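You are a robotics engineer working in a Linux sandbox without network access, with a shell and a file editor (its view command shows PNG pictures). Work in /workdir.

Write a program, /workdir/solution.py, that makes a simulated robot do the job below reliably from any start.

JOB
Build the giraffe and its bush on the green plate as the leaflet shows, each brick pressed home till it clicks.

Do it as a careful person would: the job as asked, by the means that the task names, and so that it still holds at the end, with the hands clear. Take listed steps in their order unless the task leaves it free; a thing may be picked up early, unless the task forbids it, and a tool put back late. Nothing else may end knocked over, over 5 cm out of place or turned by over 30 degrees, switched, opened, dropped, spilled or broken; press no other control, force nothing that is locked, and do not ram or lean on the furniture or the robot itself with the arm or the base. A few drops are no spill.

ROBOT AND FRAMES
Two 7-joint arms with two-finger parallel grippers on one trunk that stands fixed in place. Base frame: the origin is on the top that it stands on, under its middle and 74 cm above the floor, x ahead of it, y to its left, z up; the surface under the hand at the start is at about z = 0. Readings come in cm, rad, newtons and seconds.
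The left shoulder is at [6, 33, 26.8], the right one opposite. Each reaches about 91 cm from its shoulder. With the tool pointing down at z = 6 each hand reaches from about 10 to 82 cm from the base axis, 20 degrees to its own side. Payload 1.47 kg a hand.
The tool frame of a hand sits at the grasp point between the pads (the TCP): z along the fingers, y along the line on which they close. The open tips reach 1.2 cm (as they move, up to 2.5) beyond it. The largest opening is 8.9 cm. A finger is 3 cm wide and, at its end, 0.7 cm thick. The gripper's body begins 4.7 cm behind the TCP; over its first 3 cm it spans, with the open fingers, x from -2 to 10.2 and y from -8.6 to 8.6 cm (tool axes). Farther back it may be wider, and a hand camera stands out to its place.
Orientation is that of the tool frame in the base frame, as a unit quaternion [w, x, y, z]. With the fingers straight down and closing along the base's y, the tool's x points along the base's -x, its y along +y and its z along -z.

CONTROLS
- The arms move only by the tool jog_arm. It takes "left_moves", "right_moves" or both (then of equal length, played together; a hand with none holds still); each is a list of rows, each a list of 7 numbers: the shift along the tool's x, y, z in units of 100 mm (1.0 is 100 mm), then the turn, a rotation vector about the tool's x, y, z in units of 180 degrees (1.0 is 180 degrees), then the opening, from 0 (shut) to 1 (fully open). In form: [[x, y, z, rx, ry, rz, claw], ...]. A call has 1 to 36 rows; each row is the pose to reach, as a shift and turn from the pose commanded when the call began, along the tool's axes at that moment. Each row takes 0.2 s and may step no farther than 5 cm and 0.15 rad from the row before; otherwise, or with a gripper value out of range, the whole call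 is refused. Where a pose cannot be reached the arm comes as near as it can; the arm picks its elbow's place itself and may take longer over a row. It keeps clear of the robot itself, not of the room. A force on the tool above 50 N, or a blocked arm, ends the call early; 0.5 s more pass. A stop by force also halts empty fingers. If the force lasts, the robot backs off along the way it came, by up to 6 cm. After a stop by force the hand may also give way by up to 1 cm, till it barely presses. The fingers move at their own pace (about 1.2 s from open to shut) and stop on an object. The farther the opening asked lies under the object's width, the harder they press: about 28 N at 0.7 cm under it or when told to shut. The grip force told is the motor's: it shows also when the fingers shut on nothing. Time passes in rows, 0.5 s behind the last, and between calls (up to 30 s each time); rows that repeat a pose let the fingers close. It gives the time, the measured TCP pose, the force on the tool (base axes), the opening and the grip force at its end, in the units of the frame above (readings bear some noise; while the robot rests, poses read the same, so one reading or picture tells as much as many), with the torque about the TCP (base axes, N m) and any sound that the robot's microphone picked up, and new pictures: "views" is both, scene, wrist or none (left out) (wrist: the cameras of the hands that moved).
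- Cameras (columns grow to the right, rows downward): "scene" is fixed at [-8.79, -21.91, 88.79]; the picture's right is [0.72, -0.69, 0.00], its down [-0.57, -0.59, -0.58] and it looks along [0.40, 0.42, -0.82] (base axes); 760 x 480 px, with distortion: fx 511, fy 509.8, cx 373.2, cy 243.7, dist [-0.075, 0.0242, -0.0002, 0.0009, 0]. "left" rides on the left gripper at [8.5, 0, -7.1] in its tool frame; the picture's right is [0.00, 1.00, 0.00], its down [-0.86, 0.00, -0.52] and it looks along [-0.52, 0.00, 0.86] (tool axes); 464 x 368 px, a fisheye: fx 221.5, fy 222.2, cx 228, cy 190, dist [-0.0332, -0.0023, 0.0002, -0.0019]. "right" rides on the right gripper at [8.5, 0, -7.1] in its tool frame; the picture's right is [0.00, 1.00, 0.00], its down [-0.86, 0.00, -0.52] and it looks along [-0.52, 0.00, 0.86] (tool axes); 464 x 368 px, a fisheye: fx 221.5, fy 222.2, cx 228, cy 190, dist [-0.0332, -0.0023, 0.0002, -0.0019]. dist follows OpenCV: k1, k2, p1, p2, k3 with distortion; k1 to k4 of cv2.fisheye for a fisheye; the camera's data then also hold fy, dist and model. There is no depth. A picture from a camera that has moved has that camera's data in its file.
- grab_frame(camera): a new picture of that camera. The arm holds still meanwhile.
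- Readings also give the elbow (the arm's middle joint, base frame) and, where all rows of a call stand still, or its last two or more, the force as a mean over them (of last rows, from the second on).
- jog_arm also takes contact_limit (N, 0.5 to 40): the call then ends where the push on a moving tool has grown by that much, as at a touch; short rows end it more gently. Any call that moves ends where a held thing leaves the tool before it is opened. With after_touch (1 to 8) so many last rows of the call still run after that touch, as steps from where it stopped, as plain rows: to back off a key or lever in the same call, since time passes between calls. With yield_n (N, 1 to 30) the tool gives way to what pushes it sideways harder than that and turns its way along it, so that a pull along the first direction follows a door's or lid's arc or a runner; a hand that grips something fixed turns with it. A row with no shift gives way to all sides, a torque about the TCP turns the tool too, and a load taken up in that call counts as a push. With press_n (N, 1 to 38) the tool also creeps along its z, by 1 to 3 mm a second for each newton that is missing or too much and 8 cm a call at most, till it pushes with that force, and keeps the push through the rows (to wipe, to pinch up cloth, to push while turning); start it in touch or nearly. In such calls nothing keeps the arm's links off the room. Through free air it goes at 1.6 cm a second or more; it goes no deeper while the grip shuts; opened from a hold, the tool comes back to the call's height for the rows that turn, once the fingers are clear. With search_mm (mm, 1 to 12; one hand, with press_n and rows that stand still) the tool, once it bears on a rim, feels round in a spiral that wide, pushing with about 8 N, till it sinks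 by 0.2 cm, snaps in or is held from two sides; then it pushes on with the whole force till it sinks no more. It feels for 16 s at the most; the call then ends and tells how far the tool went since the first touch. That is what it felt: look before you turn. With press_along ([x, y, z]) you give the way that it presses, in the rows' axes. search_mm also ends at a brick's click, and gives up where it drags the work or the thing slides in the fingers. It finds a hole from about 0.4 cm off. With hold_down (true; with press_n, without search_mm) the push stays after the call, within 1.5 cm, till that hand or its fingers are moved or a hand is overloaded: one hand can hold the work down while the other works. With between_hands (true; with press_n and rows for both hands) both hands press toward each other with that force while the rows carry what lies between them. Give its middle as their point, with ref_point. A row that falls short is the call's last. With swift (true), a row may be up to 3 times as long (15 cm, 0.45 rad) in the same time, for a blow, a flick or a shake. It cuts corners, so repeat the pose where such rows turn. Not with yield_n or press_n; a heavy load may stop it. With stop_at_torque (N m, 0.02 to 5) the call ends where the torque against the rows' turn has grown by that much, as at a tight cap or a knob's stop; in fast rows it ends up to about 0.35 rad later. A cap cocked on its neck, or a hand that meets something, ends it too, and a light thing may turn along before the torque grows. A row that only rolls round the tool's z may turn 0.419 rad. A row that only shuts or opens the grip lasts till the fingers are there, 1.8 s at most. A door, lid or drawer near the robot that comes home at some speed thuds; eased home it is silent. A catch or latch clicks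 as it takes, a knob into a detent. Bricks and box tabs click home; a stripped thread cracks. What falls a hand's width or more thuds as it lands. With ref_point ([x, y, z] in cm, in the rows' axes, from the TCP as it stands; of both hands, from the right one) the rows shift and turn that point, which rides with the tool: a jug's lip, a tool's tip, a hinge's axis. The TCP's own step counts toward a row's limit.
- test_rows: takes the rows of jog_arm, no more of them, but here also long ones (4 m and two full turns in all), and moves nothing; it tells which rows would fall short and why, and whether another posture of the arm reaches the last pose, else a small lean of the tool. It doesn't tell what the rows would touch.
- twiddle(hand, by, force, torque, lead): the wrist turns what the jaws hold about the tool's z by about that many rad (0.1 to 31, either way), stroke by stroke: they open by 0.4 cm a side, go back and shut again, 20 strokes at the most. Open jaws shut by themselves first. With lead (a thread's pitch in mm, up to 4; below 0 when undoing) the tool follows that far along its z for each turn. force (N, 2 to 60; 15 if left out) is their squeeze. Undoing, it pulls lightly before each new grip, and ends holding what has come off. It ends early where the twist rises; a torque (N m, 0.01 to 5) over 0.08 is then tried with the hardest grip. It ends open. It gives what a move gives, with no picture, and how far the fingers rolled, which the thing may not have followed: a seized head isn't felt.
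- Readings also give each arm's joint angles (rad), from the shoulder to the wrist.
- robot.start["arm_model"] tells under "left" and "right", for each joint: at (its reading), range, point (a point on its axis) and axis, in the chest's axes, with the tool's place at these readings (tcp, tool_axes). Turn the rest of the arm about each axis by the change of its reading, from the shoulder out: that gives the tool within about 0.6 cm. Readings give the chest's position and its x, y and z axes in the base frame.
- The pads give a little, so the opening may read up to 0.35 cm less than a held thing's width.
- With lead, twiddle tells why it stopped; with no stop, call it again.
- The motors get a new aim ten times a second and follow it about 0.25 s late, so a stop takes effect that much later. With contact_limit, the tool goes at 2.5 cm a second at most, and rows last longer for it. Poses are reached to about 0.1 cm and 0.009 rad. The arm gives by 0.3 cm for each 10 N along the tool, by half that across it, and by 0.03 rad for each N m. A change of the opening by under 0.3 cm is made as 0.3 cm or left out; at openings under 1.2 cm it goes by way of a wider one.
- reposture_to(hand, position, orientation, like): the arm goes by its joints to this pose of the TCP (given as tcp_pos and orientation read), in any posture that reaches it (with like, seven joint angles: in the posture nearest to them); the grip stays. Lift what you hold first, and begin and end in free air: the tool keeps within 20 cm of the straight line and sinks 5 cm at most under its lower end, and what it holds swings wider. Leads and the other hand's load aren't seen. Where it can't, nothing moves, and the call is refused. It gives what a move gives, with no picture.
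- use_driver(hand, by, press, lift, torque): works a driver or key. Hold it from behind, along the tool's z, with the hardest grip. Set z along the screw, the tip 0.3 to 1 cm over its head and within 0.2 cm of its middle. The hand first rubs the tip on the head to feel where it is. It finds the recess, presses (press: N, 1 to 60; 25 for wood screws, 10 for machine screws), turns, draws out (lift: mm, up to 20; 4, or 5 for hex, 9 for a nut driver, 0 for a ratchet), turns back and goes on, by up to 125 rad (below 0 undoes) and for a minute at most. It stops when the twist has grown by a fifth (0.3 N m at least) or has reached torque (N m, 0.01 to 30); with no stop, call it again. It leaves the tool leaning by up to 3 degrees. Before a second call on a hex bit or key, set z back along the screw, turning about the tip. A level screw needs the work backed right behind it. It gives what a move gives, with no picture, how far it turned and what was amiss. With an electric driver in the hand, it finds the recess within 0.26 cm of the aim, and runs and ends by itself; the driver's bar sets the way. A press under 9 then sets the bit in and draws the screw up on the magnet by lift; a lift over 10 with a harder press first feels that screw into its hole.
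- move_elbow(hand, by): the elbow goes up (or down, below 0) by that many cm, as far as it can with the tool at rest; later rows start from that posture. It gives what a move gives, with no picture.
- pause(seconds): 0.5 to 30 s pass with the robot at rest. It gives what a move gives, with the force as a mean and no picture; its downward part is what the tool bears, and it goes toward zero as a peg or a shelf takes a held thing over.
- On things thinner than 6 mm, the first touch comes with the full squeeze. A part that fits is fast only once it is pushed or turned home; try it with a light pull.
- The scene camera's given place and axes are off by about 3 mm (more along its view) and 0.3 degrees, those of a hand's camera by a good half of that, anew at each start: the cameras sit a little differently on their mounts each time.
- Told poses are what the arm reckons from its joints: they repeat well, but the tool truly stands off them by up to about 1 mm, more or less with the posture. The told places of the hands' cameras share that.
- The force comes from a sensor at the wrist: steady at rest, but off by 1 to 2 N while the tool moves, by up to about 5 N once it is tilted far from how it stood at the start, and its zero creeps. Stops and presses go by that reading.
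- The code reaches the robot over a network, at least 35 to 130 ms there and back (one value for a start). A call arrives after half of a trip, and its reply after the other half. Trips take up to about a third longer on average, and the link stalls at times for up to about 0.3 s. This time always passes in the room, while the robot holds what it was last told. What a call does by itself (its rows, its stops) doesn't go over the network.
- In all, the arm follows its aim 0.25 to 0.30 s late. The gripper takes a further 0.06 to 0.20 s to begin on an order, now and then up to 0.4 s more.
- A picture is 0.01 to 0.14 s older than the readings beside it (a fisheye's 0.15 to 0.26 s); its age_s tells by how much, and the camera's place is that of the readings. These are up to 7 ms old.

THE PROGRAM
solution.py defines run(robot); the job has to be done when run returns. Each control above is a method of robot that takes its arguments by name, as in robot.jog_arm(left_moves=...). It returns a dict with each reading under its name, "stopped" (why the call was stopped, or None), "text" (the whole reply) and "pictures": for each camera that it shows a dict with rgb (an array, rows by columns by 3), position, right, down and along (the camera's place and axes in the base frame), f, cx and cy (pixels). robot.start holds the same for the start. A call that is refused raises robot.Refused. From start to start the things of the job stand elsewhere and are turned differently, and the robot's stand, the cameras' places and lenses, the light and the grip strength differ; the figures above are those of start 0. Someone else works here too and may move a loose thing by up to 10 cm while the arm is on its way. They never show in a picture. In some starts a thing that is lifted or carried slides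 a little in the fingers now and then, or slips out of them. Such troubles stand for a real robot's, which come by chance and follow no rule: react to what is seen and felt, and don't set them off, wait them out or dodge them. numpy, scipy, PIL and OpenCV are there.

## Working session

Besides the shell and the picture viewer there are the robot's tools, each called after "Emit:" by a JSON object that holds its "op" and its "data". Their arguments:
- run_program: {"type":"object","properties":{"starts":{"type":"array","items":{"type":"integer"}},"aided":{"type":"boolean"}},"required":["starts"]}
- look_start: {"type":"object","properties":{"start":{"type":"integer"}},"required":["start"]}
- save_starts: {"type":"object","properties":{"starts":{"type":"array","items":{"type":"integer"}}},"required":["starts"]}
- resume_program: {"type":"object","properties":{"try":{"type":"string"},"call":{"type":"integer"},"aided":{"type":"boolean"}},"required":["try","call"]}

Start 0 reads:
clock: 0.0
left_tcp_pos: [6.87, 73.02, 34.6]
left_orientation: [0.0, 0.0, 1.0, 0.0]
left_force: [-0.1, 0.0, 0.0]
left_wrist_torque: [0.01, -0.02, 0.0]
left_finger_gap: 8.89
left_gripper_force: 0.1
left_joint angles: [-1.517, -0.264, -0.03, 1.976, -0.007, 1.429, 1.599]
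left_elbow: [5.7, 30.4, 56.49]
right_tcp_pos: [45.96, 4.94, 27.29]
right_orientation: [0.0, 0.0, 1.0, -0.001]
right_force: [-0.2, 0.0, 0.0]
right_wrist_torque: [0.0, -0.03, 0.0]
right_finger_gap: 8.89
right_gripper_force: 0.0
right_joint angles: [0.661, 0.257, 0.113, 1.59, -0.03, 1.297, -2.361]
right_elbow: [15.49, -24.9, 53.8]
chest position: [-0.0, -0.01, 26.8]
chest axes: [[1.0, -0.0004, 0.0], [0.0004, 1.0, 0.0], [0.0, 0.0, 1.0]]
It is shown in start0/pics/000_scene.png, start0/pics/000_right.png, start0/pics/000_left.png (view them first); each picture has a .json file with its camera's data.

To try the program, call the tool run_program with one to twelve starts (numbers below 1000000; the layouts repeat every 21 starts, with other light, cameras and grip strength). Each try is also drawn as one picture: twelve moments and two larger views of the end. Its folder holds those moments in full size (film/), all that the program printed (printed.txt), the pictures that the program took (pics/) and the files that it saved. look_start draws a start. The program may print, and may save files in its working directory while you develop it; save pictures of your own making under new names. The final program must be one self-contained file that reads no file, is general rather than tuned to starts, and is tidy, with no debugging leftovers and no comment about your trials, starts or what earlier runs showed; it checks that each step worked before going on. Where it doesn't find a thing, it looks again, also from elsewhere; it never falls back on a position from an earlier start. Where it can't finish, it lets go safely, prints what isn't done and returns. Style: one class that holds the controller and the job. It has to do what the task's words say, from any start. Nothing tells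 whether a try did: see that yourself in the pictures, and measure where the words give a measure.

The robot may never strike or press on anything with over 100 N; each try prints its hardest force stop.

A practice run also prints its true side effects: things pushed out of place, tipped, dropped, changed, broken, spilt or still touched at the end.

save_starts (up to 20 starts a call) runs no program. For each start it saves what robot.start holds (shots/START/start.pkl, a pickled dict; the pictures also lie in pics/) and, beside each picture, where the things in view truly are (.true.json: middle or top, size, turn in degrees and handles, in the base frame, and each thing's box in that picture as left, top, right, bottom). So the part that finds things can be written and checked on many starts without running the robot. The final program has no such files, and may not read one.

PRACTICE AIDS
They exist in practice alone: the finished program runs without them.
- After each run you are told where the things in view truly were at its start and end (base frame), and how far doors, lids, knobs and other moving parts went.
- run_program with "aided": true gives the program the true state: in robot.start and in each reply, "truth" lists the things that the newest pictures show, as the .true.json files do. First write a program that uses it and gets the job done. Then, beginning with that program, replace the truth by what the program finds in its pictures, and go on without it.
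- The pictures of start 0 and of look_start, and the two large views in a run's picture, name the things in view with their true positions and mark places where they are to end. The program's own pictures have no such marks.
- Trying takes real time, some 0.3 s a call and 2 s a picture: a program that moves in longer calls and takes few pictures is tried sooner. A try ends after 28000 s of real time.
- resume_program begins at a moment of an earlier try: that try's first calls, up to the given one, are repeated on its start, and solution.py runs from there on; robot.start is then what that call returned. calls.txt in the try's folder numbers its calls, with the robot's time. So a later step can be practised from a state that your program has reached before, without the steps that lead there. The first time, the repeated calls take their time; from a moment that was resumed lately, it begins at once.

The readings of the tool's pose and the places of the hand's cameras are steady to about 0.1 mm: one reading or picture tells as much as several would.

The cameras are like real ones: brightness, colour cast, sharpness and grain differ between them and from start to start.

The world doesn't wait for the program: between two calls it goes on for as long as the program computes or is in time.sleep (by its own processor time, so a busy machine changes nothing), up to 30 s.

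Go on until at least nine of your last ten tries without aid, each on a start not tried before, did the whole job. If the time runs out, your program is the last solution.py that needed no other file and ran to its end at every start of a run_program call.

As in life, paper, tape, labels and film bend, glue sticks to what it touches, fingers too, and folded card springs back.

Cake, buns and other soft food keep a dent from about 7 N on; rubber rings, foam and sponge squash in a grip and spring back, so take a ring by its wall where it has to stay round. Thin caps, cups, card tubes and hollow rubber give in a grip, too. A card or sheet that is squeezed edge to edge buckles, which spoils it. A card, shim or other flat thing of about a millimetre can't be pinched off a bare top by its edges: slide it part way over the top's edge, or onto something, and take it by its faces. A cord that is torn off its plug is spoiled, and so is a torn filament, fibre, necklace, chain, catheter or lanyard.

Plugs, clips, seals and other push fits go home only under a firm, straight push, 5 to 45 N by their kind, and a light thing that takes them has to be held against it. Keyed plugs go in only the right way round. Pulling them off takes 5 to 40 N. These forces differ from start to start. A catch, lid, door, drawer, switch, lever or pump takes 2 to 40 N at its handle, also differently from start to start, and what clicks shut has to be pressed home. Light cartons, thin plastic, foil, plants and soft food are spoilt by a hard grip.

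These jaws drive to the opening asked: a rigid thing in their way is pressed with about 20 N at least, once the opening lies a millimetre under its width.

```bash
cd /workdir; ls -laR . | head -50; cat start0/pics/*.json; nproc; python3 -c "import cv2, scipy, numpy; print(cv2.__version__, scipy.__version__, numpy.__version__)"
```

```text
.:
total 16
drwxr-xr-x  4 agent agent 4096 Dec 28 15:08 .
drwxr-xr-x 22 root  root  4096 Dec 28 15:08 ..
drwxr-xr-x  2 agent agent 4096 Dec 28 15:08 pics
drwxr-xr-x  3 agent agent 4096 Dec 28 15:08 start0

./pics:
total 8
drwxr-xr-x 2 agent agent 4096 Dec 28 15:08 .
drwxr-xr-x 4 agent agent 4096 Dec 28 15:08 ..

./start0:
total 12
drwxr-xr-x 3 agent agent 4096 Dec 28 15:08 .
drwxr-xr-x 4 agent agent 4096 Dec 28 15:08 ..
drwxr-xr-x 2 agent agent 4096 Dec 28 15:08 pics

./start0/pics:
total 1068
drwxr-xr-x 2 agent agent   4096 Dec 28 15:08 .
drwxr-xr-x 3 agent agent   4096 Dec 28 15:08 ..
-rw-r--r-- 1 agent agent    271 Jan  1  1970 000_left.json
-rw-r--r-- 1 agent agent 276629 Jan  1  1970 000_left.png
-rw-r--r-- 1 agent agent    271 Jan  1  1970 000_right.json
-rw-r--r-- 1 agent agent 265840 Jan  1  1970 000_right.png
-rw-r--r-- 1 agent agent    274 Jan  1  1970 000_scene.json
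-rw-r--r-- 1 agent agent 528189 Jan  1  1970 000_scene.png
{"position": [-1.69, 73.08, 41.68], "right": [-0.0001, 1.0, -0.0003], "down": [0.8556, 0.0003, 0.5178], "along": [0.5178, -0.0002, -0.8556], "f": 221.5, "cx": 228.0, "cy": 190.0, "fy": 222.2, "dist": [-0.0332, -0.0023, 0.0002, -0.0019], "model": "fisheye", "age_s": 0.22}{"position": [37.43, 4.91, 34.42], "right": [-0.0001, 1.0, -0.0009], "down": [0.8558, 0.0005, 0.5173], "along": [0.5173, -0.0008, -0.8558], "f": 221.5, "cx": 228.0, "cy": 190.0, "fy": 222.2, "dist": [-0.0332, -0.0023, 0.0002, -0.0019], "model": "fisheye", "age_s": 0.235}{"position": [-8.79, -21.91, 88.79], "right": [0.7192, -0.6948, 0.0], "down": [-0.5669, -0.5868, -0.5782], "along": [0.4017, 0.4158, -0.8159], "f": 511.0, "cx": 373.2, "cy": 243.7, "fy": 509.8, "dist": [-0.075, 0.0242, -0.0002, 0.0009, 0], "model": "radial", "age_s": 0.107}2
4.12.0 1.16.1 2.3.5
```

View /workdir/start0/pics/000_scene.png

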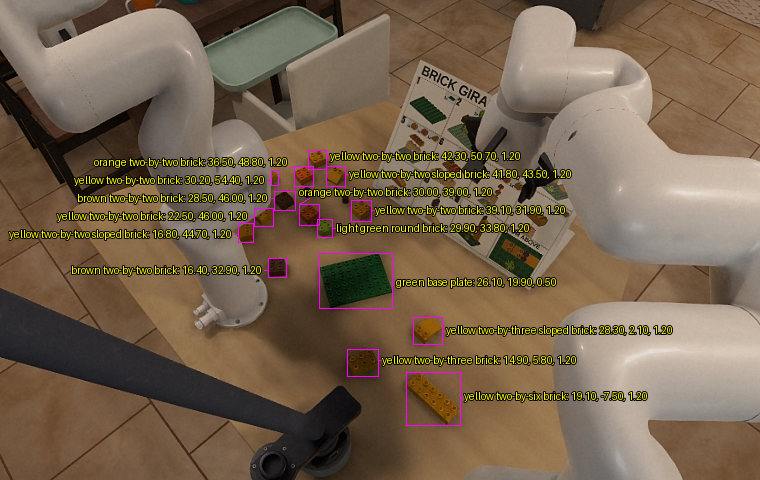

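View /workdir/start0/pics/000_right.png

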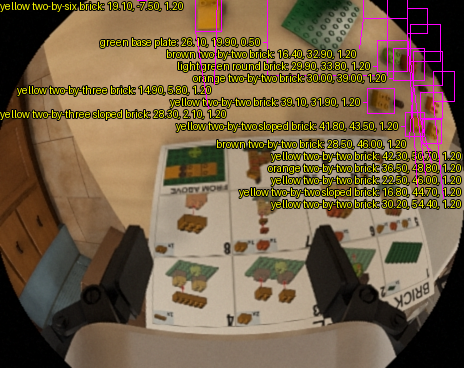

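View /workdir/start0/pics/000_left.png

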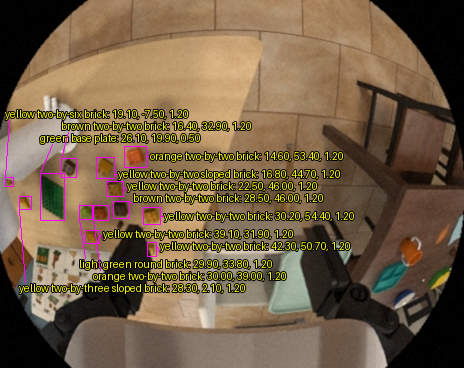

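Emit:
{"op": "save_starts", "data": {"starts": [0,1,2,3,4,5,6,7,8,9,10,11,12,13,14,15,16,17,18,19]}}

```text
shots/0: start.pkl, pics/000_scene.true.json, pics/000_right.true.json, pics/000_left.true.json
shots/1: start.pkl, pics/000_scene.true.json, pics/000_right.true.json, pics/000_left.true.json
shots/2: start.pkl, pics/000_scene.true.json, pics/000_right.true.json, pics/000_left.true.json
shots/3: start.pkl, pics/000_scene.true.json, pics/000_right.true.json, pics/000_left.true.json
shots/4: start.pkl, pics/000_scene.true.json, pics/000_right.true.json, pics/000_left.true.json
shots/5: start.pkl, pics/000_scene.true.json, pics/000_right.true.json, pics/000_left.true.json
shots/6: start.pkl, pics/000_scene.true.json, pics/000_right.true.json, pics/000_left.true.json
shots/7: start.pkl, pics/000_scene.true.json, pics/000_right.true.json, pics/000_left.true.json
shots/8: start.pkl, pics/000_scene.true.json, pics/000_right.true.json, pics/000_left.true.json
shots/9: start.pkl, pics/000_scene.true.json, pics/000_right.true.json, pics/000_left.true.json
shots/10: start.pkl, pics/000_scene.true.json, pics/000_right.true.json, pics/000_left.true.json
shots/11: start.pkl, pics/000_scene.true.json, pics/000_right.true.json, pics/000_left.true.json
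shots/12: start.pkl, pics/000_scene.true.json, pics/000_right.true.json, pics/000_left.true.json
shots/13: start.pkl, pics/000_scene.true.json, pics/000_right.true.json, pics/000_left.true.json
shots/14: start.pkl, pics/000_scene.true.json, pics/000_right.true.json, pics/000_left.true.json
shots/15: start.pkl, pics/000_scene.true.json, pics/000_right.true.json, pics/000_left.true.json
shots/16: start.pkl, pics/000_scene.true.json, pics/000_right.true.json, pics/000_left.true.json
shots/17: start.pkl, pics/000_scene.true.json, pics/000_right.true.json, pics/000_left.true.json
shots/18: start.pkl, pics/000_scene.true.json, pics/000_right.true.json, pics/000_left.true.json
shots/19: start.pkl, pics/000_scene.true.json, pics/000_right.true.json, pics/000_left.true.json
```

```bash
cd /workdir; ls -R shots | head -30; cat shots/0/pics/*scene*.true.json
```

```text
shots:
0
1
10
11
12
13
14
15
16
17
18
19
2
3
4
5
6
7
8
9

shots/0:
pics
start.pkl

shots/0/pics:
000_left.json
000_left.png
000_left.true.json
{"time_s": 0.0, "things": [{"name": "green base plate", "centre": [26.1, 19.9, 0.5], "size": [12.8, 9.6, 1.1], "yaw": 152.0, "tilt": 0, "foot_top_z": [0.0, 1.1], "box": [319, 253, 392, 308]}, {"name": "brown two-by-two brick", "centre": [16.4, 32.9, 1.2], "size": [3.2, 3.2, 2.3], "yaw": -40.0, "tilt": 0, "foot_top_z": [0.0, 2.3], "box": [268, 258, 286, 277]}, {"name": "brown two-by-two brick", "centre": [28.5, 46.0, 1.2], "size": [3.2, 3.2, 2.3], "yaw": -93.0, "tilt": 0, "foot_top_z": [0.0, 2.3], "box": [274, 191, 295, 210]}, {"name": "light green round brick", "centre": [29.9, 33.8, 1.2], "size": [3.2, 3.2, 2.3], "yaw": 169.0, "tilt": 0, "foot_top_z": [0.0, 2.3], "box": [317, 219, 332, 237]}, {"name": "yellow two-by-two brick", "centre": [39.1, 31.9, 1.2], "size": [3.2, 3.2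, 2.3], "yaw": -3.0, "tilt": 0, "foot_top_z": [0.0, 2.3], "box": [351, 200, 371, 221]}, {"name": "yellow two-by-two brick", "centre": [42.3, 50.7, 1.2], "size": [3.2, 3.2, 2.3], "yaw": 166.0, "tilt": 0, "foot_top_z": [0.0, 2.3], "box": [308, 150, 326, 169]}, {"name": "yellow two-by-six brick", "centre": [19.1, -7.5, 1.2], "size": [9.6, 3.2, 2.3], "yaw": -89.0, "tilt": 0, "foot_top_z": [0.0, 2.3], "box": [406, 372, 460, 425]}, {"name": "yellow two-by-two sloped brick", "centre": [41.8, 43.5, 1.2], "size": [3.2, 3.2, 2.3], "yaw": -170.0, "tilt": 0, "foot_top_z": [0.0, 2.3], "box": [326, 166, 345, 186]}, {"name": "orange two-by-two brick", "centre": [36.5, 48.8, 1.2], "size": [3.2, 3.2, 2.3], "yaw": 171.0, "tilt": 0, "foot_top_z": [0.0, 2.3], "box": [294, 166, 313, 186]}, {"name": "yellow two-by-two brick", "centre": [22.5, 46.0, 1.2], "size": [3.2, 3.2, 2.3], "yaw": -88.0, "tilt": 0, "foot_top_z": [0.0, 2.3], "box": [254, 208, 273, 226]}, {"name": "yellow two-by-two sloped brick", "centre": [16.8, 44.7, 1.2], "size": [3.2, 3.2, 2.3], "yaw": 144.0, "tilt": 0, "foot_top_z": [0.0, 2.3], "box": [238, 223, 253, 242]}, {"name": "orange two-by-two brick", "centre": [30.0, 39.0, 1.2], "size": [3.2, 3.2, 2.3], "yaw": -91.0, "tilt": 0, "foot_top_z": [0.0, 2.3], "box": [299, 204, 319, 225]}, {"name": "yellow two-by-two brick", "centre": [30.2, 54.4, 1.2], "size": [3.2, 3.2, 2.3], "yaw": 101.0, "tilt": 0, "foot_top_z": [0.0, 2.3], "box": [271, 170, 278, 185]}, {"name": "orange two-by-two brick", "centre": [14.6, 53.4, 1.2], "size": [3.2, 3.2, 2.3], "yaw": 12.0, "tilt": 0, "foot_top_z": [0.0, 2.3]}, {"name": "yellow two-by-three brick", "centre": [14.9, 5.8, 1.2], "size": [4.8, 3.2, 2.3], "yaw": -21.0, "tilt": 0, "foot_top_z": [0.0, 2.3], "box": [347, 349, 378, 376]}, {"name": "yellow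 two-by-three sloped brick", "centre": [28.3, 2.1, 1.2], "size": [4.8, 3.2, 2.3], "yaw": -2.0, "tilt": 0, "foot_top_z": [0.0, 2.3], "box": [413, 317, 442, 344]}]}
```

```bash
cd /workdir; cat > lst.py <<'E'
import json,pickle,numpy as np
for s in range(20):
    d=pickle.load(open(f'shots/{s}/start.pkl','rb'))
    T={}
    for c in ['scene','left','right']:
        for t in json.load(open(f'shots/{s}/pics/000_{c}.true.json'))['things']:
            T[(t['name'],tuple(t['centre']))]=t
    print('==',s,d['left_tcp_pos'],d['right_tcp_pos'],d['pictures']['scene']['position'], d['chest position'])
    for k in sorted(T):
        t=T[k]; print('   ',t['name'],t['centre'],t['size'],t['yaw'],t['tilt'],[ (a,b) for a,b in t.items() if a not in ('name','centre','size','yaw','tilt','foot_top_z','box')])
E
python3 lst.py | head -150; python3 -c "
import pickle
d=pickle.load(open('/workdir/shots/0/start.pkl','rb'))
for k,v in d.items():
    if k!='pictures': print(k,':',v)
print({k:{a:(b if a!='rgb' else b.shape) for a,b in v.items()} for k,v in d['pictures'].items()})
"
```

```text
== 0 [6.87, 73.02, 34.6] [45.96, 4.94, 27.29] [ -8.79 -21.91  88.79] [-0.0, -0.01, 26.8]
    brown two-by-two brick [16.4, 32.9, 1.2] [3.2, 3.2, 2.3] -40.0 0 []
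    brown two-by-two brick [28.5, 46.0, 1.2] [3.2, 3.2, 2.3] -93.0 0 []
    green base plate [26.1, 19.9, 0.5] [12.8, 9.6, 1.1] 152.0 0 []
    light green round brick [29.9, 33.8, 1.2] [3.2, 3.2, 2.3] 169.0 0 []
    orange two-by-two brick [14.6, 53.4, 1.2] [3.2, 3.2, 2.3] 12.0 0 []
    orange two-by-two brick [30.0, 39.0, 1.2] [3.2, 3.2, 2.3] -91.0 0 []
    orange two-by-two brick [36.5, 48.8, 1.2] [3.2, 3.2, 2.3] 171.0 0 []
    yellow two-by-six brick [19.1, -7.5, 1.2] [9.6, 3.2, 2.3] -89.0 0 []
    yellow two-by-three brick [14.9, 5.8, 1.2] [4.8, 3.2, 2.3] -21.0 0 []
    yellow two-by-three sloped brick [28.3, 2.1, 1.2] [4.8, 3.2, 2.3] -2.0 0 []
    yellow two-by-two brick [22.5, 46.0, 1.2] [3.2, 3.2, 2.3] -88.0 0 []
    yellow two-by-two brick [30.2, 54.4, 1.2] [3.2, 3.2, 2.3] 101.0 0 []
    yellow two-by-two brick [39.1, 31.9, 1.2] [3.2, 3.2, 2.3] -3.0 0 []
    yellow two-by-two brick [42.3, 50.7, 1.2] [3.2, 3.2, 2.3] 166.0 0 []
    yellow two-by-two sloped brick [16.8, 44.7, 1.2] [3.2, 3.2, 2.3] 144.0 0 []
    yellow two-by-two sloped brick [41.8, 43.5, 1.2] [3.2, 3.2, 2.3] -170.0 0 []
== 1 [6.86, 73.04, 30.08] [45.67, 7.56, 24.99] [-9.62  1.29 79.01] [-0.01, 0.01, 26.8]
    brown two-by-two brick [21.9, 37.2, 1.2] [3.2, 3.2, 2.3] 85.0 0 []
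    brown two-by-two brick [28.9, 44.7, 1.2] [3.2, 3.2, 2.3] -134.0 0 []
    green base plate [25.8, 13.6, 0.5] [12.8, 9.6, 1.1] 16.0 0 []
    light green round brick [28.3, 51.6, 1.2] [3.2, 3.2, 2.3] 163.0 0 []
    orange two-by-two brick [15.4, 34.5, 1.2] [3.2, 3.2, 2.3] -76.0 0 []
    orange two-by-two brick [28.1, 29.9, 1.2] [3.2, 3.2, 2.3] 140.0 0 []
    orange two-by-two brick [35.5, 43.8, 1.2] [3.2, 3.2, 2.3] 170.0 0 []
    yellow two-by-six brick [23.6, -5.1, 1.2] [9.6, 3.2, 2.3] -7.0 0 []
    yellow two-by-three brick [20.9, -12.3, 1.2] [4.8, 3.2, 2.3] -91.0 0 []
    yellow two-by-three sloped brick [29.8, -19.0, 1.2] [4.8, 3.2, 2.3] -20.0 0 []
    yellow two-by-two brick [20.4, 51.6, 1.2] [3.2, 3.2, 2.3] 81.0 0 []
    yellow two-by-two brick [23.5, 46.5, 1.2] [3.2, 3.2, 2.3] -90.0 0 []
    yellow two-by-two brick [34.4, 34.4, 1.2] [3.2, 3.2, 2.3] 57.0 0 []
    yellow two-by-two brick [43.8, 45.5, 1.2] [3.2, 3.2, 2.3] -173.0 0 []
    yellow two-by-two sloped brick [18.2, 42.3, 1.2] [3.2, 3.2, 2.3] 96.0 0 []
    yellow two-by-two sloped brick [42.3, 37.7, 1.2] [3.2, 3.2, 2.3] -79.0 0 []
== 2 [6.86, 73.06, 34.27] [46.23, 2.81, 26.11] [-30.63  87.1   68.06] [-0.01, -0.0, 26.78]
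    brown two-by-two brick [22.4, 37.3, 1.2] [3.2, 3.2, 2.3] 130.0 0 []
    brown two-by-two brick [30.5, 52.4, 1.2] [3.2, 3.2, 2.3] -93.0 0 []
    green base plate [27.7, 13.6, 0.5] [12.8, 9.6, 1.1] 28.0 0 []
    light green round brick [27.6, 46.3, 1.2] [3.2, 3.2, 2.3] 20.0 0 []
    orange two-by-two brick [14.0, 40.4, 1.2] [3.2, 3.2, 2.3] -34.0 0 []
    orange two-by-two brick [30.6, 33.5, 1.2] [3.2, 3.2, 2.3] 108.0 0 []
    orange two-by-two brick [43.1, 30.6, 1.2] [3.2, 3.2, 2.3] 146.0 0 []
    yellow two-by-six brick [18.3, -2.5, 1.2] [9.6, 3.2, 2.3] 32.0 0 []
    yellow two-by-three brick [20.1, -9.9, 1.2] [4.8, 3.2, 2.3] -8.0 0 []
    yellow two-by-three sloped brick [29.1, -0.4, 1.2] [4.8, 3.2, 2.3] 27.0 0 []
    yellow two-by-two brick [22.1, 42.8, 1.2] [3.2, 3.2, 2.3] -85.0 0 []
    yellow two-by-two brick [30.4, 40.3, 1.2] [3.2, 3.2, 2.3] 57.0 0 []
    yellow two-by-two brick [32.7, 27.1, 1.2] [3.2, 3.2, 2.3] 90.0 0 []
    yellow two-by-two brick [42.2, 44.7, 1.2] [3.2, 3.2, 2.3] 11.0 0 []
    yellow two-by-two sloped brick [23.2, 31.7, 1.2] [3.2, 3.2, 2.3] 8.0 0 []
    yellow two-by-two sloped brick [42.3, 36.6, 1.2] [3.2, 3.2, 2.3] 24.0 0 []
== 3 [6.83, 73.03, 29.95] [46.24, 1.8, 32.09] [-19.34 -26.44  68.69] [-0.01, 0.0, 26.82]
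    brown two-by-two brick [16.3, 49.8, 1.2] [3.2, 3.2, 2.3] 158.0 0 []
    brown two-by-two brick [30.4, 38.9, 1.2] [3.2, 3.2, 2.3] 139.0 0 []
    green base plate [27.6, 20.7, 0.5] [12.8, 9.6, 1.1] -99.0 0 []
    light green round brick [30.0, 33.2, 1.2] [3.2, 3.2, 2.3] -171.0 0 []
    orange two-by-two brick [24.0, 56.0, 1.2] [3.2, 3.2, 2.3] -50.0 0 []
    orange two-by-two brick [24.2, 34.3, 1.2] [3.2, 3.2, 2.3] -157.0 0 []
    orange two-by-two brick [34.2, 46.2, 1.2] [3.2, 3.2, 2.3] 159.0 0 []
    yellow two-by-six brick [27.1, -4.0, 1.2] [9.6, 3.2, 2.3] -174.0 0 []
    yellow two-by-three brick [15.7, -0.6, 1.2] [4.8, 3.2, 2.3] 77.0 0 []
    yellow two-by-three sloped brick [31.2, 5.8, 1.2] [4.8, 3.2, 2.3] 19.0 0 []
    yellow two-by-two brick [22.4, 50.2, 1.2] [3.2, 3.2, 2.3] -97.0 0 []
    yellow two-by-two brick [28.8, 48.5, 1.2] [3.2, 3.2, 2.3] -99.0 0 []
    yellow two-by-two brick [41.5, 32.4, 1.2] [3.2, 3.2, 2.3] 115.0 0 []
    yellow two-by-two brick [41.5, 48.6, 1.2] [3.2, 3.2, 2.3] -165.0 0 []
    yellow two-by-two sloped brick [19.8, 40.8, 1.2] [3.2, 3.2, 2.3] 127.0 0 []
    yellow two-by-two sloped brick [42.1, 41.4, 1.2] [3.2, 3.2, 2.3] -100.0 0 []
== 4 [6.83, 73.04, 34.64] [38.58, 6.84, 33.22] [-17.48 -28.83  82.7 ] [0.01, -0.0, 26.79]
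    brown two-by-two brick [19.2, 45.5, 1.2] [3.2, 3.2, 2.3] 31.0 0 []
    brown two-by-two brick [24.9, 46.5, 1.2] [3.2, 3.2, 2.3] -88.0 0 []
    green base plate [25.2, 13.5, 0.5] [12.8, 9.6, 1.1] -171.0 0 []
    light green round brick [24.2, 34.7, 1.2] [3.2, 3.2, 2.3] 174.0 0 []
    orange two-by-two brick [12.7, 42.4, 1.2] [3.2, 3.2, 2.3] -129.0 0 []
    orange two-by-two brick [23.1, 39.6, 1.2] [3.2, 3.2, 2.3] -90.0 0 []
    orange two-by-two brick [31.9, 49.6, 1.2] [3.2, 3.2, 2.3] -179.0 0 []
    yellow two-by-six brick [21.3, -11.1, 1.2] [9.6, 3.2, 2.3] 86.0 0 []
    yellow two-by-three brick [16.7, -1.2, 1.2] [4.8, 3.2, 2.3] 23.0 0 []
    yellow two-by-three sloped brick [24.8, 2.4, 1.2] [4.8, 3.2, 2.3] -153.0 0 []
    yellow two-by-two brick [15.7, 52.8, 1.2] [3.2, 3.2, 2.3] -98.0 0 []
    yellow two-by-two brick [22.6, 54.0, 1.2] [3.2, 3.2, 2.3] -87.0 0 []
    yellow two-by-two brick [33.0, 38.1, 1.2] [3.2, 3.2, 2.3] 113.0 0 []
    yellow two-by-two brick [37.0, 50.5, 1.2] [3.2, 3.2, 2.3] -180.0 0 []
    yellow two-by-two sloped brick [18.3, 31.9, 1.2] [3.2, 3.2, 2.3] -166.0 0 []
    yellow two-by-two sloped brick [37.5, 45.2, 1.2] [3.2, 3.2, 2.3] -89.0 0 []
== 5 [6.84, 73.07, 27.26] [45.99, 5.21, 26.93] [  3.53  33.69 110.82] [-0.01, 0.0, 26.8]
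    brown two-by-two brick [16.6, 48.5, 1.2] [3.2, 3.2, 2.3] -51.0 0 []
    brown two-by-two brick [21.3, 57.4, 1.2] [3.2, 3.2, 2.3] -71.0 0 []
    green base plate [25.5, 16.5, 0.5] [12.8, 9.6, 1.1] -23.0 0 []
    light green round brick [23.6, 31.8, 1.2] [3.2, 3.2, 2.3] 176.0 0 []
    orange two-by-two brick [18.4, 42.1, 1.2] [3.2, 3.2, 2.3] 68.0 0 []
    orange two-by-two brick [29.5, 41.9, 1.2] [3.2, 3.2, 2.3] -87.0 0 []
    orange two-by-two brick [31.6, 49.6, 1.2] [3.2, 3.2, 2.3] -173.0 0 []
    yellow two-by-six brick [26.2, -15.0, 1.2] [9.6, 3.2, 2.3] -48.0 0 []
    yellow two-by-three brick [22.6, -2.9, 1.2] [4.8, 3.2, 2.3] -63.0 0 []
    yellow two-by-three sloped brick [28.7, 3.3, 1.2] [4.8, 3.2, 2.3] 89.0 0 []
    yellow two-by-two brick [22.1, 51.1, 1.2] [3.2, 3.2, 2.3] -97.0 0 []
    yellow two-by-two brick [28.9, 56.0, 1.2] [3.2, 3.2, 2.3] 164.0 0 []
    yellow two-by-two brick [35.1, 31.8, 1.2] [3.2, 3.2, 2.3] -160.0 0 []
    yellow two-by-two brick [41.3, 48.8, 1.2] [3.2, 3.2, 2.3] 137.0 0 []
    yellow two-by-two sloped brick [24.0, 37.3, 1.2] [3.2, 3.2, 2.3] 6.0 0 []
    yellow two-by-two sloped brick [38.7, 42.6, 1.2] [3.2, 3.2, 2.3] 55.0 0 []
== 6 [6.88, 73.01, 34.62] [38.97, 4.12, 33.3] [-26.22 -35.81  70.81] [-0.0, -0.01, 26.8]
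    brown two-by-two brick [22.5, 39.6, 1.2] [3.2, 3.2, 2.3] 117.0 0 []
    brown two-by-two brick [29.2, 40.7, 1.2] [3.2, 3.2, 2.3] -91.0 0 []
    green base plate [26.6, 14.9, 0.5] [12.8, 9.6, 1.1] -179.0 0 []
    light green round brick [27.6, 30.6, 1.2] [3.2, 3.2, 2.3] 75.0 0 []
    orange two-by-two brick [14.8, 38.6, 1.2] [3.2, 3.2, 2.3] 139.0 0 []
    orange two-by-two brick [28.0, 51.5, 1.2] [3.2, 3.2, 2.3] 85.0 0 []
    orange two-by-two brick [37.0, 45.1, 1.2] [3.2, 3.2, 2.3] 172.0 0 []
    yellow two-by-six brick [18.7, -13.5, 1.2] [9.6, 3.2, 2.3] 76.0 0 []
    yellow two-by-three brick [16.8, -2.6, 1.2] [4.8, 3.2, 2.3] -78.0 0 []
    yellow two-by-three sloped brick [27.3, 0.7, 1.2] [4.8, 3.2, 2.3] -122.0 0 []
    yellow two-by-two brick [21.0, 48.9, 1.2] [3.2, 3.2, 2.3] -82.0 0 []
    yellow two-by-two brick [29.5, 46.4, 1.2] [3.2, 3.2, 2.3] -94.0 0 []
    yellow two-by-two brick [41.6, 27.2, 1.2] [3.2, 3.2, 2.3] 122.0 0 []
    yellow two-by-two brick [42.7, 45.9, 1.2] [3.2, 3.2, 2.3] 176.0 0 []
    yellow two-by-two sloped brick [16.8, 27.5, 1.2] [3.2, 3.2, 2.3] 144.0 0 []
    yellow two-by-two sloped brick [40.0, 34.9, 1.2] [3.2, 3.2, 2.3] -76.0 0 []
== 7 [6.93, 73.08, 32.52] [38.92, 4.72, 33.4] [-12.4  -21.47  97.19] [0.01, -0.03, 26.79]
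    brown two-by-two brick [23.1, 35.2, 1.2] [3.2, 3.2, 2.3] -98.0 0 []
    brown two-by-two brick [29.3, 41.5, 1.2] [3.2, 3.2, 2.3] -70.0 0 []
    green base plate [26.2, 11.0, 0.5] [12.8, 9.6, 1.1] -176.0 0 []
    light green round brick [27.6, 29.5, 1.2] [3.2, 3.2, 2.3] 168.0 0 []
    orange two-by-two brick [16.1, 31.9, 1.2] [3.2, 3.2, 2.3] -171.0 0 []
    orange two-by-two brick [30.7, 35.8, 1.2] [3.2, 3.2, 2.3] -177.0 0 []
    orange two-by-two brick [32.7, 48.9, 1.2] [3.2, 3.2, 2.3] 175.0 0 []
    yellow two-by-six brick [23.1, -18.9, 1.2] [9.6, 3.2, 2.3] 109.0 0 []
    yellow two-by-three brick [19.2, -8.0, 1.2] [4.8, 3.2, 2.3] 45.0 0 []
    yellow two-by-three sloped brick [30.4, -5.8, 1.2] [4.8, 3.2, 2.3] 135.0 0 []
    yellow two-by-two brick [19.2, 44.3, 1.2] [3.2, 3.2, 2.3] -83.0 0 []
    yellow two-by-two brick [21.7, 51.1, 1.2] [3.2, 3.2, 2.3] -126.0 0 []
    yellow two-by-two brick [34.8, 26.6, 1.2] [3.2, 3.2, 2.3] -33.0 0 []
    yellow two-by-two brick [40.9, 28.9, 1.2] [3.2, 3.2, 2.3] 26.0 0 []
    yellow two-by-two sloped brick [13.9, 40.0, 1.2] [3.2, 3.2, 2.3] -162.0 0 []
    yellow two-by-two sloped brick [40.0, 39.1, 1.2] [3.2, 3.2, 2.3] -106.0 0 []
== 8 [6.9, 73.1, 29.7] [46.12, 3.69, 26.61] [-18.36 111.6   31.46] [-0.01, 0.01, 26.79]
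    brown two-by-two brick [15.2, 43.3, 1.2] [3.2, 3.2, 2.3] -9.0 0 []
    brown two-by-two brick [22.5, 45.0, 1.2] [3.2, 3.2, 2.3] -97.0 0 []
    green base plate [25.9, 21.3, 0.5] [12.8, 9.6, 1.1] 103.0 0 []
    light green round brick [23.1, 32.6, 1.2] [3.2, 3.2, 2.3] -172.0 0 []
    orange two-by-two brick [17.1, 35.7, 1.2] [3.2, 3.2, 2.3] -77.0 0 []
    orange two-by-two brick [24.0, 39.7, 1.2] [3.2, 3.2, 2.3] -89.0 0 []
    orange two-by-two brick [30.4, 47.4, 1.2] [3.2, 3.2, 2.3] -155.0 0 []
    yellow two-by-six brick [18.9, -11.8, 1.2] [9.6, 3.2, 2.3] 173.0 0 []
    yellow two-by-three brick [18.7, -3.4, 1.2] [4.8, 3.2, 2.3] 134.0 0 []
    yellow two-by-three sloped brick [30.0, 4.8, 1.2] [4.8, 3.2, 2.3] 127.0 0 []
    yellow two-by-two brick [18.0, 53.0, 1.2] [3.2, 3.2, 2.3] -57.0 0 []
    yellow two-by-two brick [24.2, 56.1, 1.2] [3.2, 3.2, 2.3] -2.0 0 []
    yellow two-by-two brick [29.2, 55.2, 1.2] [3.2, 3.2, 2.3] -94.0 0 []
stopped : None
text : clock: 0.0
left_tcp_pos: [6.87, 73.02, 34.6]
left_orientation: [0.0, 0.0, 1.0, 0.0]
left_force: [-0.1, 0.0, 0.0]
left_wrist_torque: [0.01, -0.02, 0.0]
left_finger_gap: 8.89
left_gripper_force: 0.1
left_joint angles: [-1.517, -0.264, -0.03, 1.976, -0.007, 1.429, 1.599]
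left_elbow: [5.7, 30.4, 56.49]
right_tcp_pos: [45.96, 4.94, 27.29]
right_orientation: [0.0, 0.0, 1.0, -0.001]
right_force: [-0.2, 0.0, 0.0]
right_wrist_torque: [0.0, -0.03, 0.0]
right_finger_gap: 8.89
right_gripper_force: 0.0
right_joint angles: [0.661, 0.257, 0.113, 1.59, -0.03, 1.297, -2.361]
right_elbow: [15.49, -24.9, 53.8]
chest position: [-0.0, -0.01, 26.8]
chest axes: [[1.0, -0.0004, 0.0], [0.0004, 1.0, 0.0], [0.0, 0.0, 1.0]]
clock : 0.0
left_tcp_pos : [6.87, 73.02, 34.6]
left_orientation : [0.0, 0.0, 1.0, 0.0]
left_force : [-0.1, 0.0, 0.0]
left_wrist_torque : [0.01, -0.02, 0.0]
left_finger_gap : 8.89
left_gripper_force : 0.1
left_joint angles : [-1.517, -0.264, -0.03, 1.976, -0.007, 1.429, 1.599]
left_elbow : [5.7, 30.4, 56.49]
right_tcp_pos : [45.96, 4.94, 27.29]
right_orientation : [0.0, 0.0, 1.0, -0.001]
right_force : [-0.2, 0.0, 0.0]
right_wrist_torque : [0.0, -0.03, 0.0]
right_finger_gap : 8.89
right_gripper_force : 0.0
right_joint angles : [0.661, 0.257, 0.113, 1.59, -0.03, 1.297, -2.361]
right_elbow : [15.49, -24.9, 53.8]
chest position : [-0.0, -0.01, 26.8]
chest axes : [[1.0, -0.0004, 0.0], [0.0004, 1.0, 0.0], [0.0, 0.0, 1.0]]
arm_model : {'left': {'at': [-1.51599, -0.26337, -0.02915, 1.97589, -0.0075, 1.42977, 1.59855], 'range': [[-3.05433, 3.05433], [-2.02458, 2.05949], [-3.05433, 3.05433], [-0.05236, 3.15905], [-3.05433, 3.05433], [-1.65806, 3.10669], [-3.05433, 3.05433]], 'point': [[6.0, 33.0, 0.0], [6.0, 33.0, 0.0], [5.58, 25.38, 28.29], [5.71, 30.45, 29.66], [6.62, 65.44, 32.49], [6.62, 65.44, 32.49], [6.83, 73.03, 22.79]], 'axis': [[0.0, 0.0, -1.0], [-0.9985, 0.0549, 0.0], [0.0143, 0.2599, -0.9655], [-0.9996, 0.0267, -0.0076], [-0.0275, -0.9896, 0.1413], [-0.9996, 0.0278, -0.0001], [-0.0001, 0.0008, 1.0]], 'slides': [False, False, False, False, False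, False, False], 'tcp': [6.83, 73.02, 7.81], 'tool_axes': [[-1.0, 0.0, -0.0001], [0.0, 1.0, -0.0008], [0.0001, -0.0008, -1.0]]}, 'right': {'at': [0.66218, 0.25674, 0.1138, 1.59034, -0.03054, 1.2973, -2.36073], 'range': [[-3.05433, 3.05433], [-2.02458, 2.05949], [-3.05433, 3.05433], [-0.05236, 3.15905], [-3.05433, 3.05433], [-1.65806, 3.10669], [-3.05433, 3.05433]], 'point': [[6.0, -33.0, 0.0], [6.0, -33.0, 0.0], [11.87, -28.43, 28.34], [15.48, -24.85, 27.02], [40.57, -0.35, 25.19], [40.57, -0.35, 25.19], [45.96, 4.99, 15.48]], 'axis': [[0.0, 0.0, 1.0], [-0.6148, 0.7887, 0.0], [0.2003, 0.1561, 0.9672], [-0.6974, 0.7161, 0.0288], [0.6841, 0.6771, -0.2712], [-0.7036, 0.7106, -0.0005], [-0.0005, -0.0012, -1.0]], 'slides': [False, False, False, False, False, False, False], 'tcp': [45.96, 4.97, 0.5], 'tool_axes': [[-1.0, 0.0004, 0.0005], [0.0004, 1.0, -0.0012], [-0.0005, -0.0012, -1.0]]}}
{'scene': {'position': array([ -8.79, -21.91,  88.79]), 'right': array([ 0.7192, -0.6948,  0.    ]), 'down': array([-0.5669, -0.5868, -0.5782]), 'along': array([ 0.4017,  0.4158, -0.8159]), 'f': 511.0, 'cx': 373.2, 'cy': 243.7, 'fy': 509.8, 'dist': array([-0.075 ,  0.0242, -0.0002,  0.0009,  0.    ]), 'model': 'radial', 'age_s': 0.107, 'rgb': (480, 760, 3)}, 'right': {'position': array([37.43,  4.91, 34.42]), 'right': array([-1.e-04,  1.e+00, -9.e-04]), 'down': array([8.558e-01, 5.000e-04, 5.173e-01]), 'along': array([ 5.173e-01, -8.000e-04, -8.558e-01]), 'f': 221.5, 'cx': 228.0, 'cy': 190.0, 'fy': 222.2, 'dist': array([-0.0332, -0.0023,  0.0002, -0.0019]), 'model': 'fisheye', 'age_s': 0.235, 'rgb': (368, 464, 3)}, 'left': {'position': array([-1.69, 73.08, 41.68]), 'right': array([-1.e-04,  1.e+00, -3.e-04]), 'down': array([8.556e-01, 3.000e-04, 5.178e-01]), 'along': array([ 5.178e-01, -2.000e-04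, -8.556e-01]), 'f': 221.5, 'cx': 228.0, 'cy': 190.0, 'fy': 222.2, 'dist': array([-0.0332, -0.0023,  0.0002, -0.0019]), 'model': 'fisheye', 'age_s': 0.22, 'rgb': (368, 464, 3)}}Traceback (most recent call last):
  File "/workdir/lst.py", line 10, in <module>
    t=T[k]; print('   ',t['name'],t['centre'],t['size'],t['yaw'],t['tilt'],[ (a,b) for a,b in t.items() if a not in ('name','centre','size','yaw','tilt','foot_top_z','box')])
            ~~~~~^^^^^^^^^^^^^^^^^^^^^^^^^^^^^^^^^^^^^^^^^^^^^^^^^^^^^^^^^^^^^^^^^^^^^^^^^^^^^^^^^^^^^^^^^^^^^^^^^^^^^^^^^^^^^^^^^^^^^^^^^^^^^^^^^^^^^^^^^^^^^^^^^^^^^^^^^^^^^
BrokenPipeError: [Errno 32] Broken pipe
```

```bash
cd /workdir; mkdir -p v; python3 -c "
import cv2,numpy as np
for k in range(0,20,6):
    ims=[cv2.imread(f'shots/{s%20}/pics/000_scene.png') for s in range(k,k+6)]
    cv2.imwrite(f'v/sc{k}.png',np.vstack([np.hstack(ims[i:i+2]) for i in range(0,6,2)]))
"
```

```text
(no output)
```

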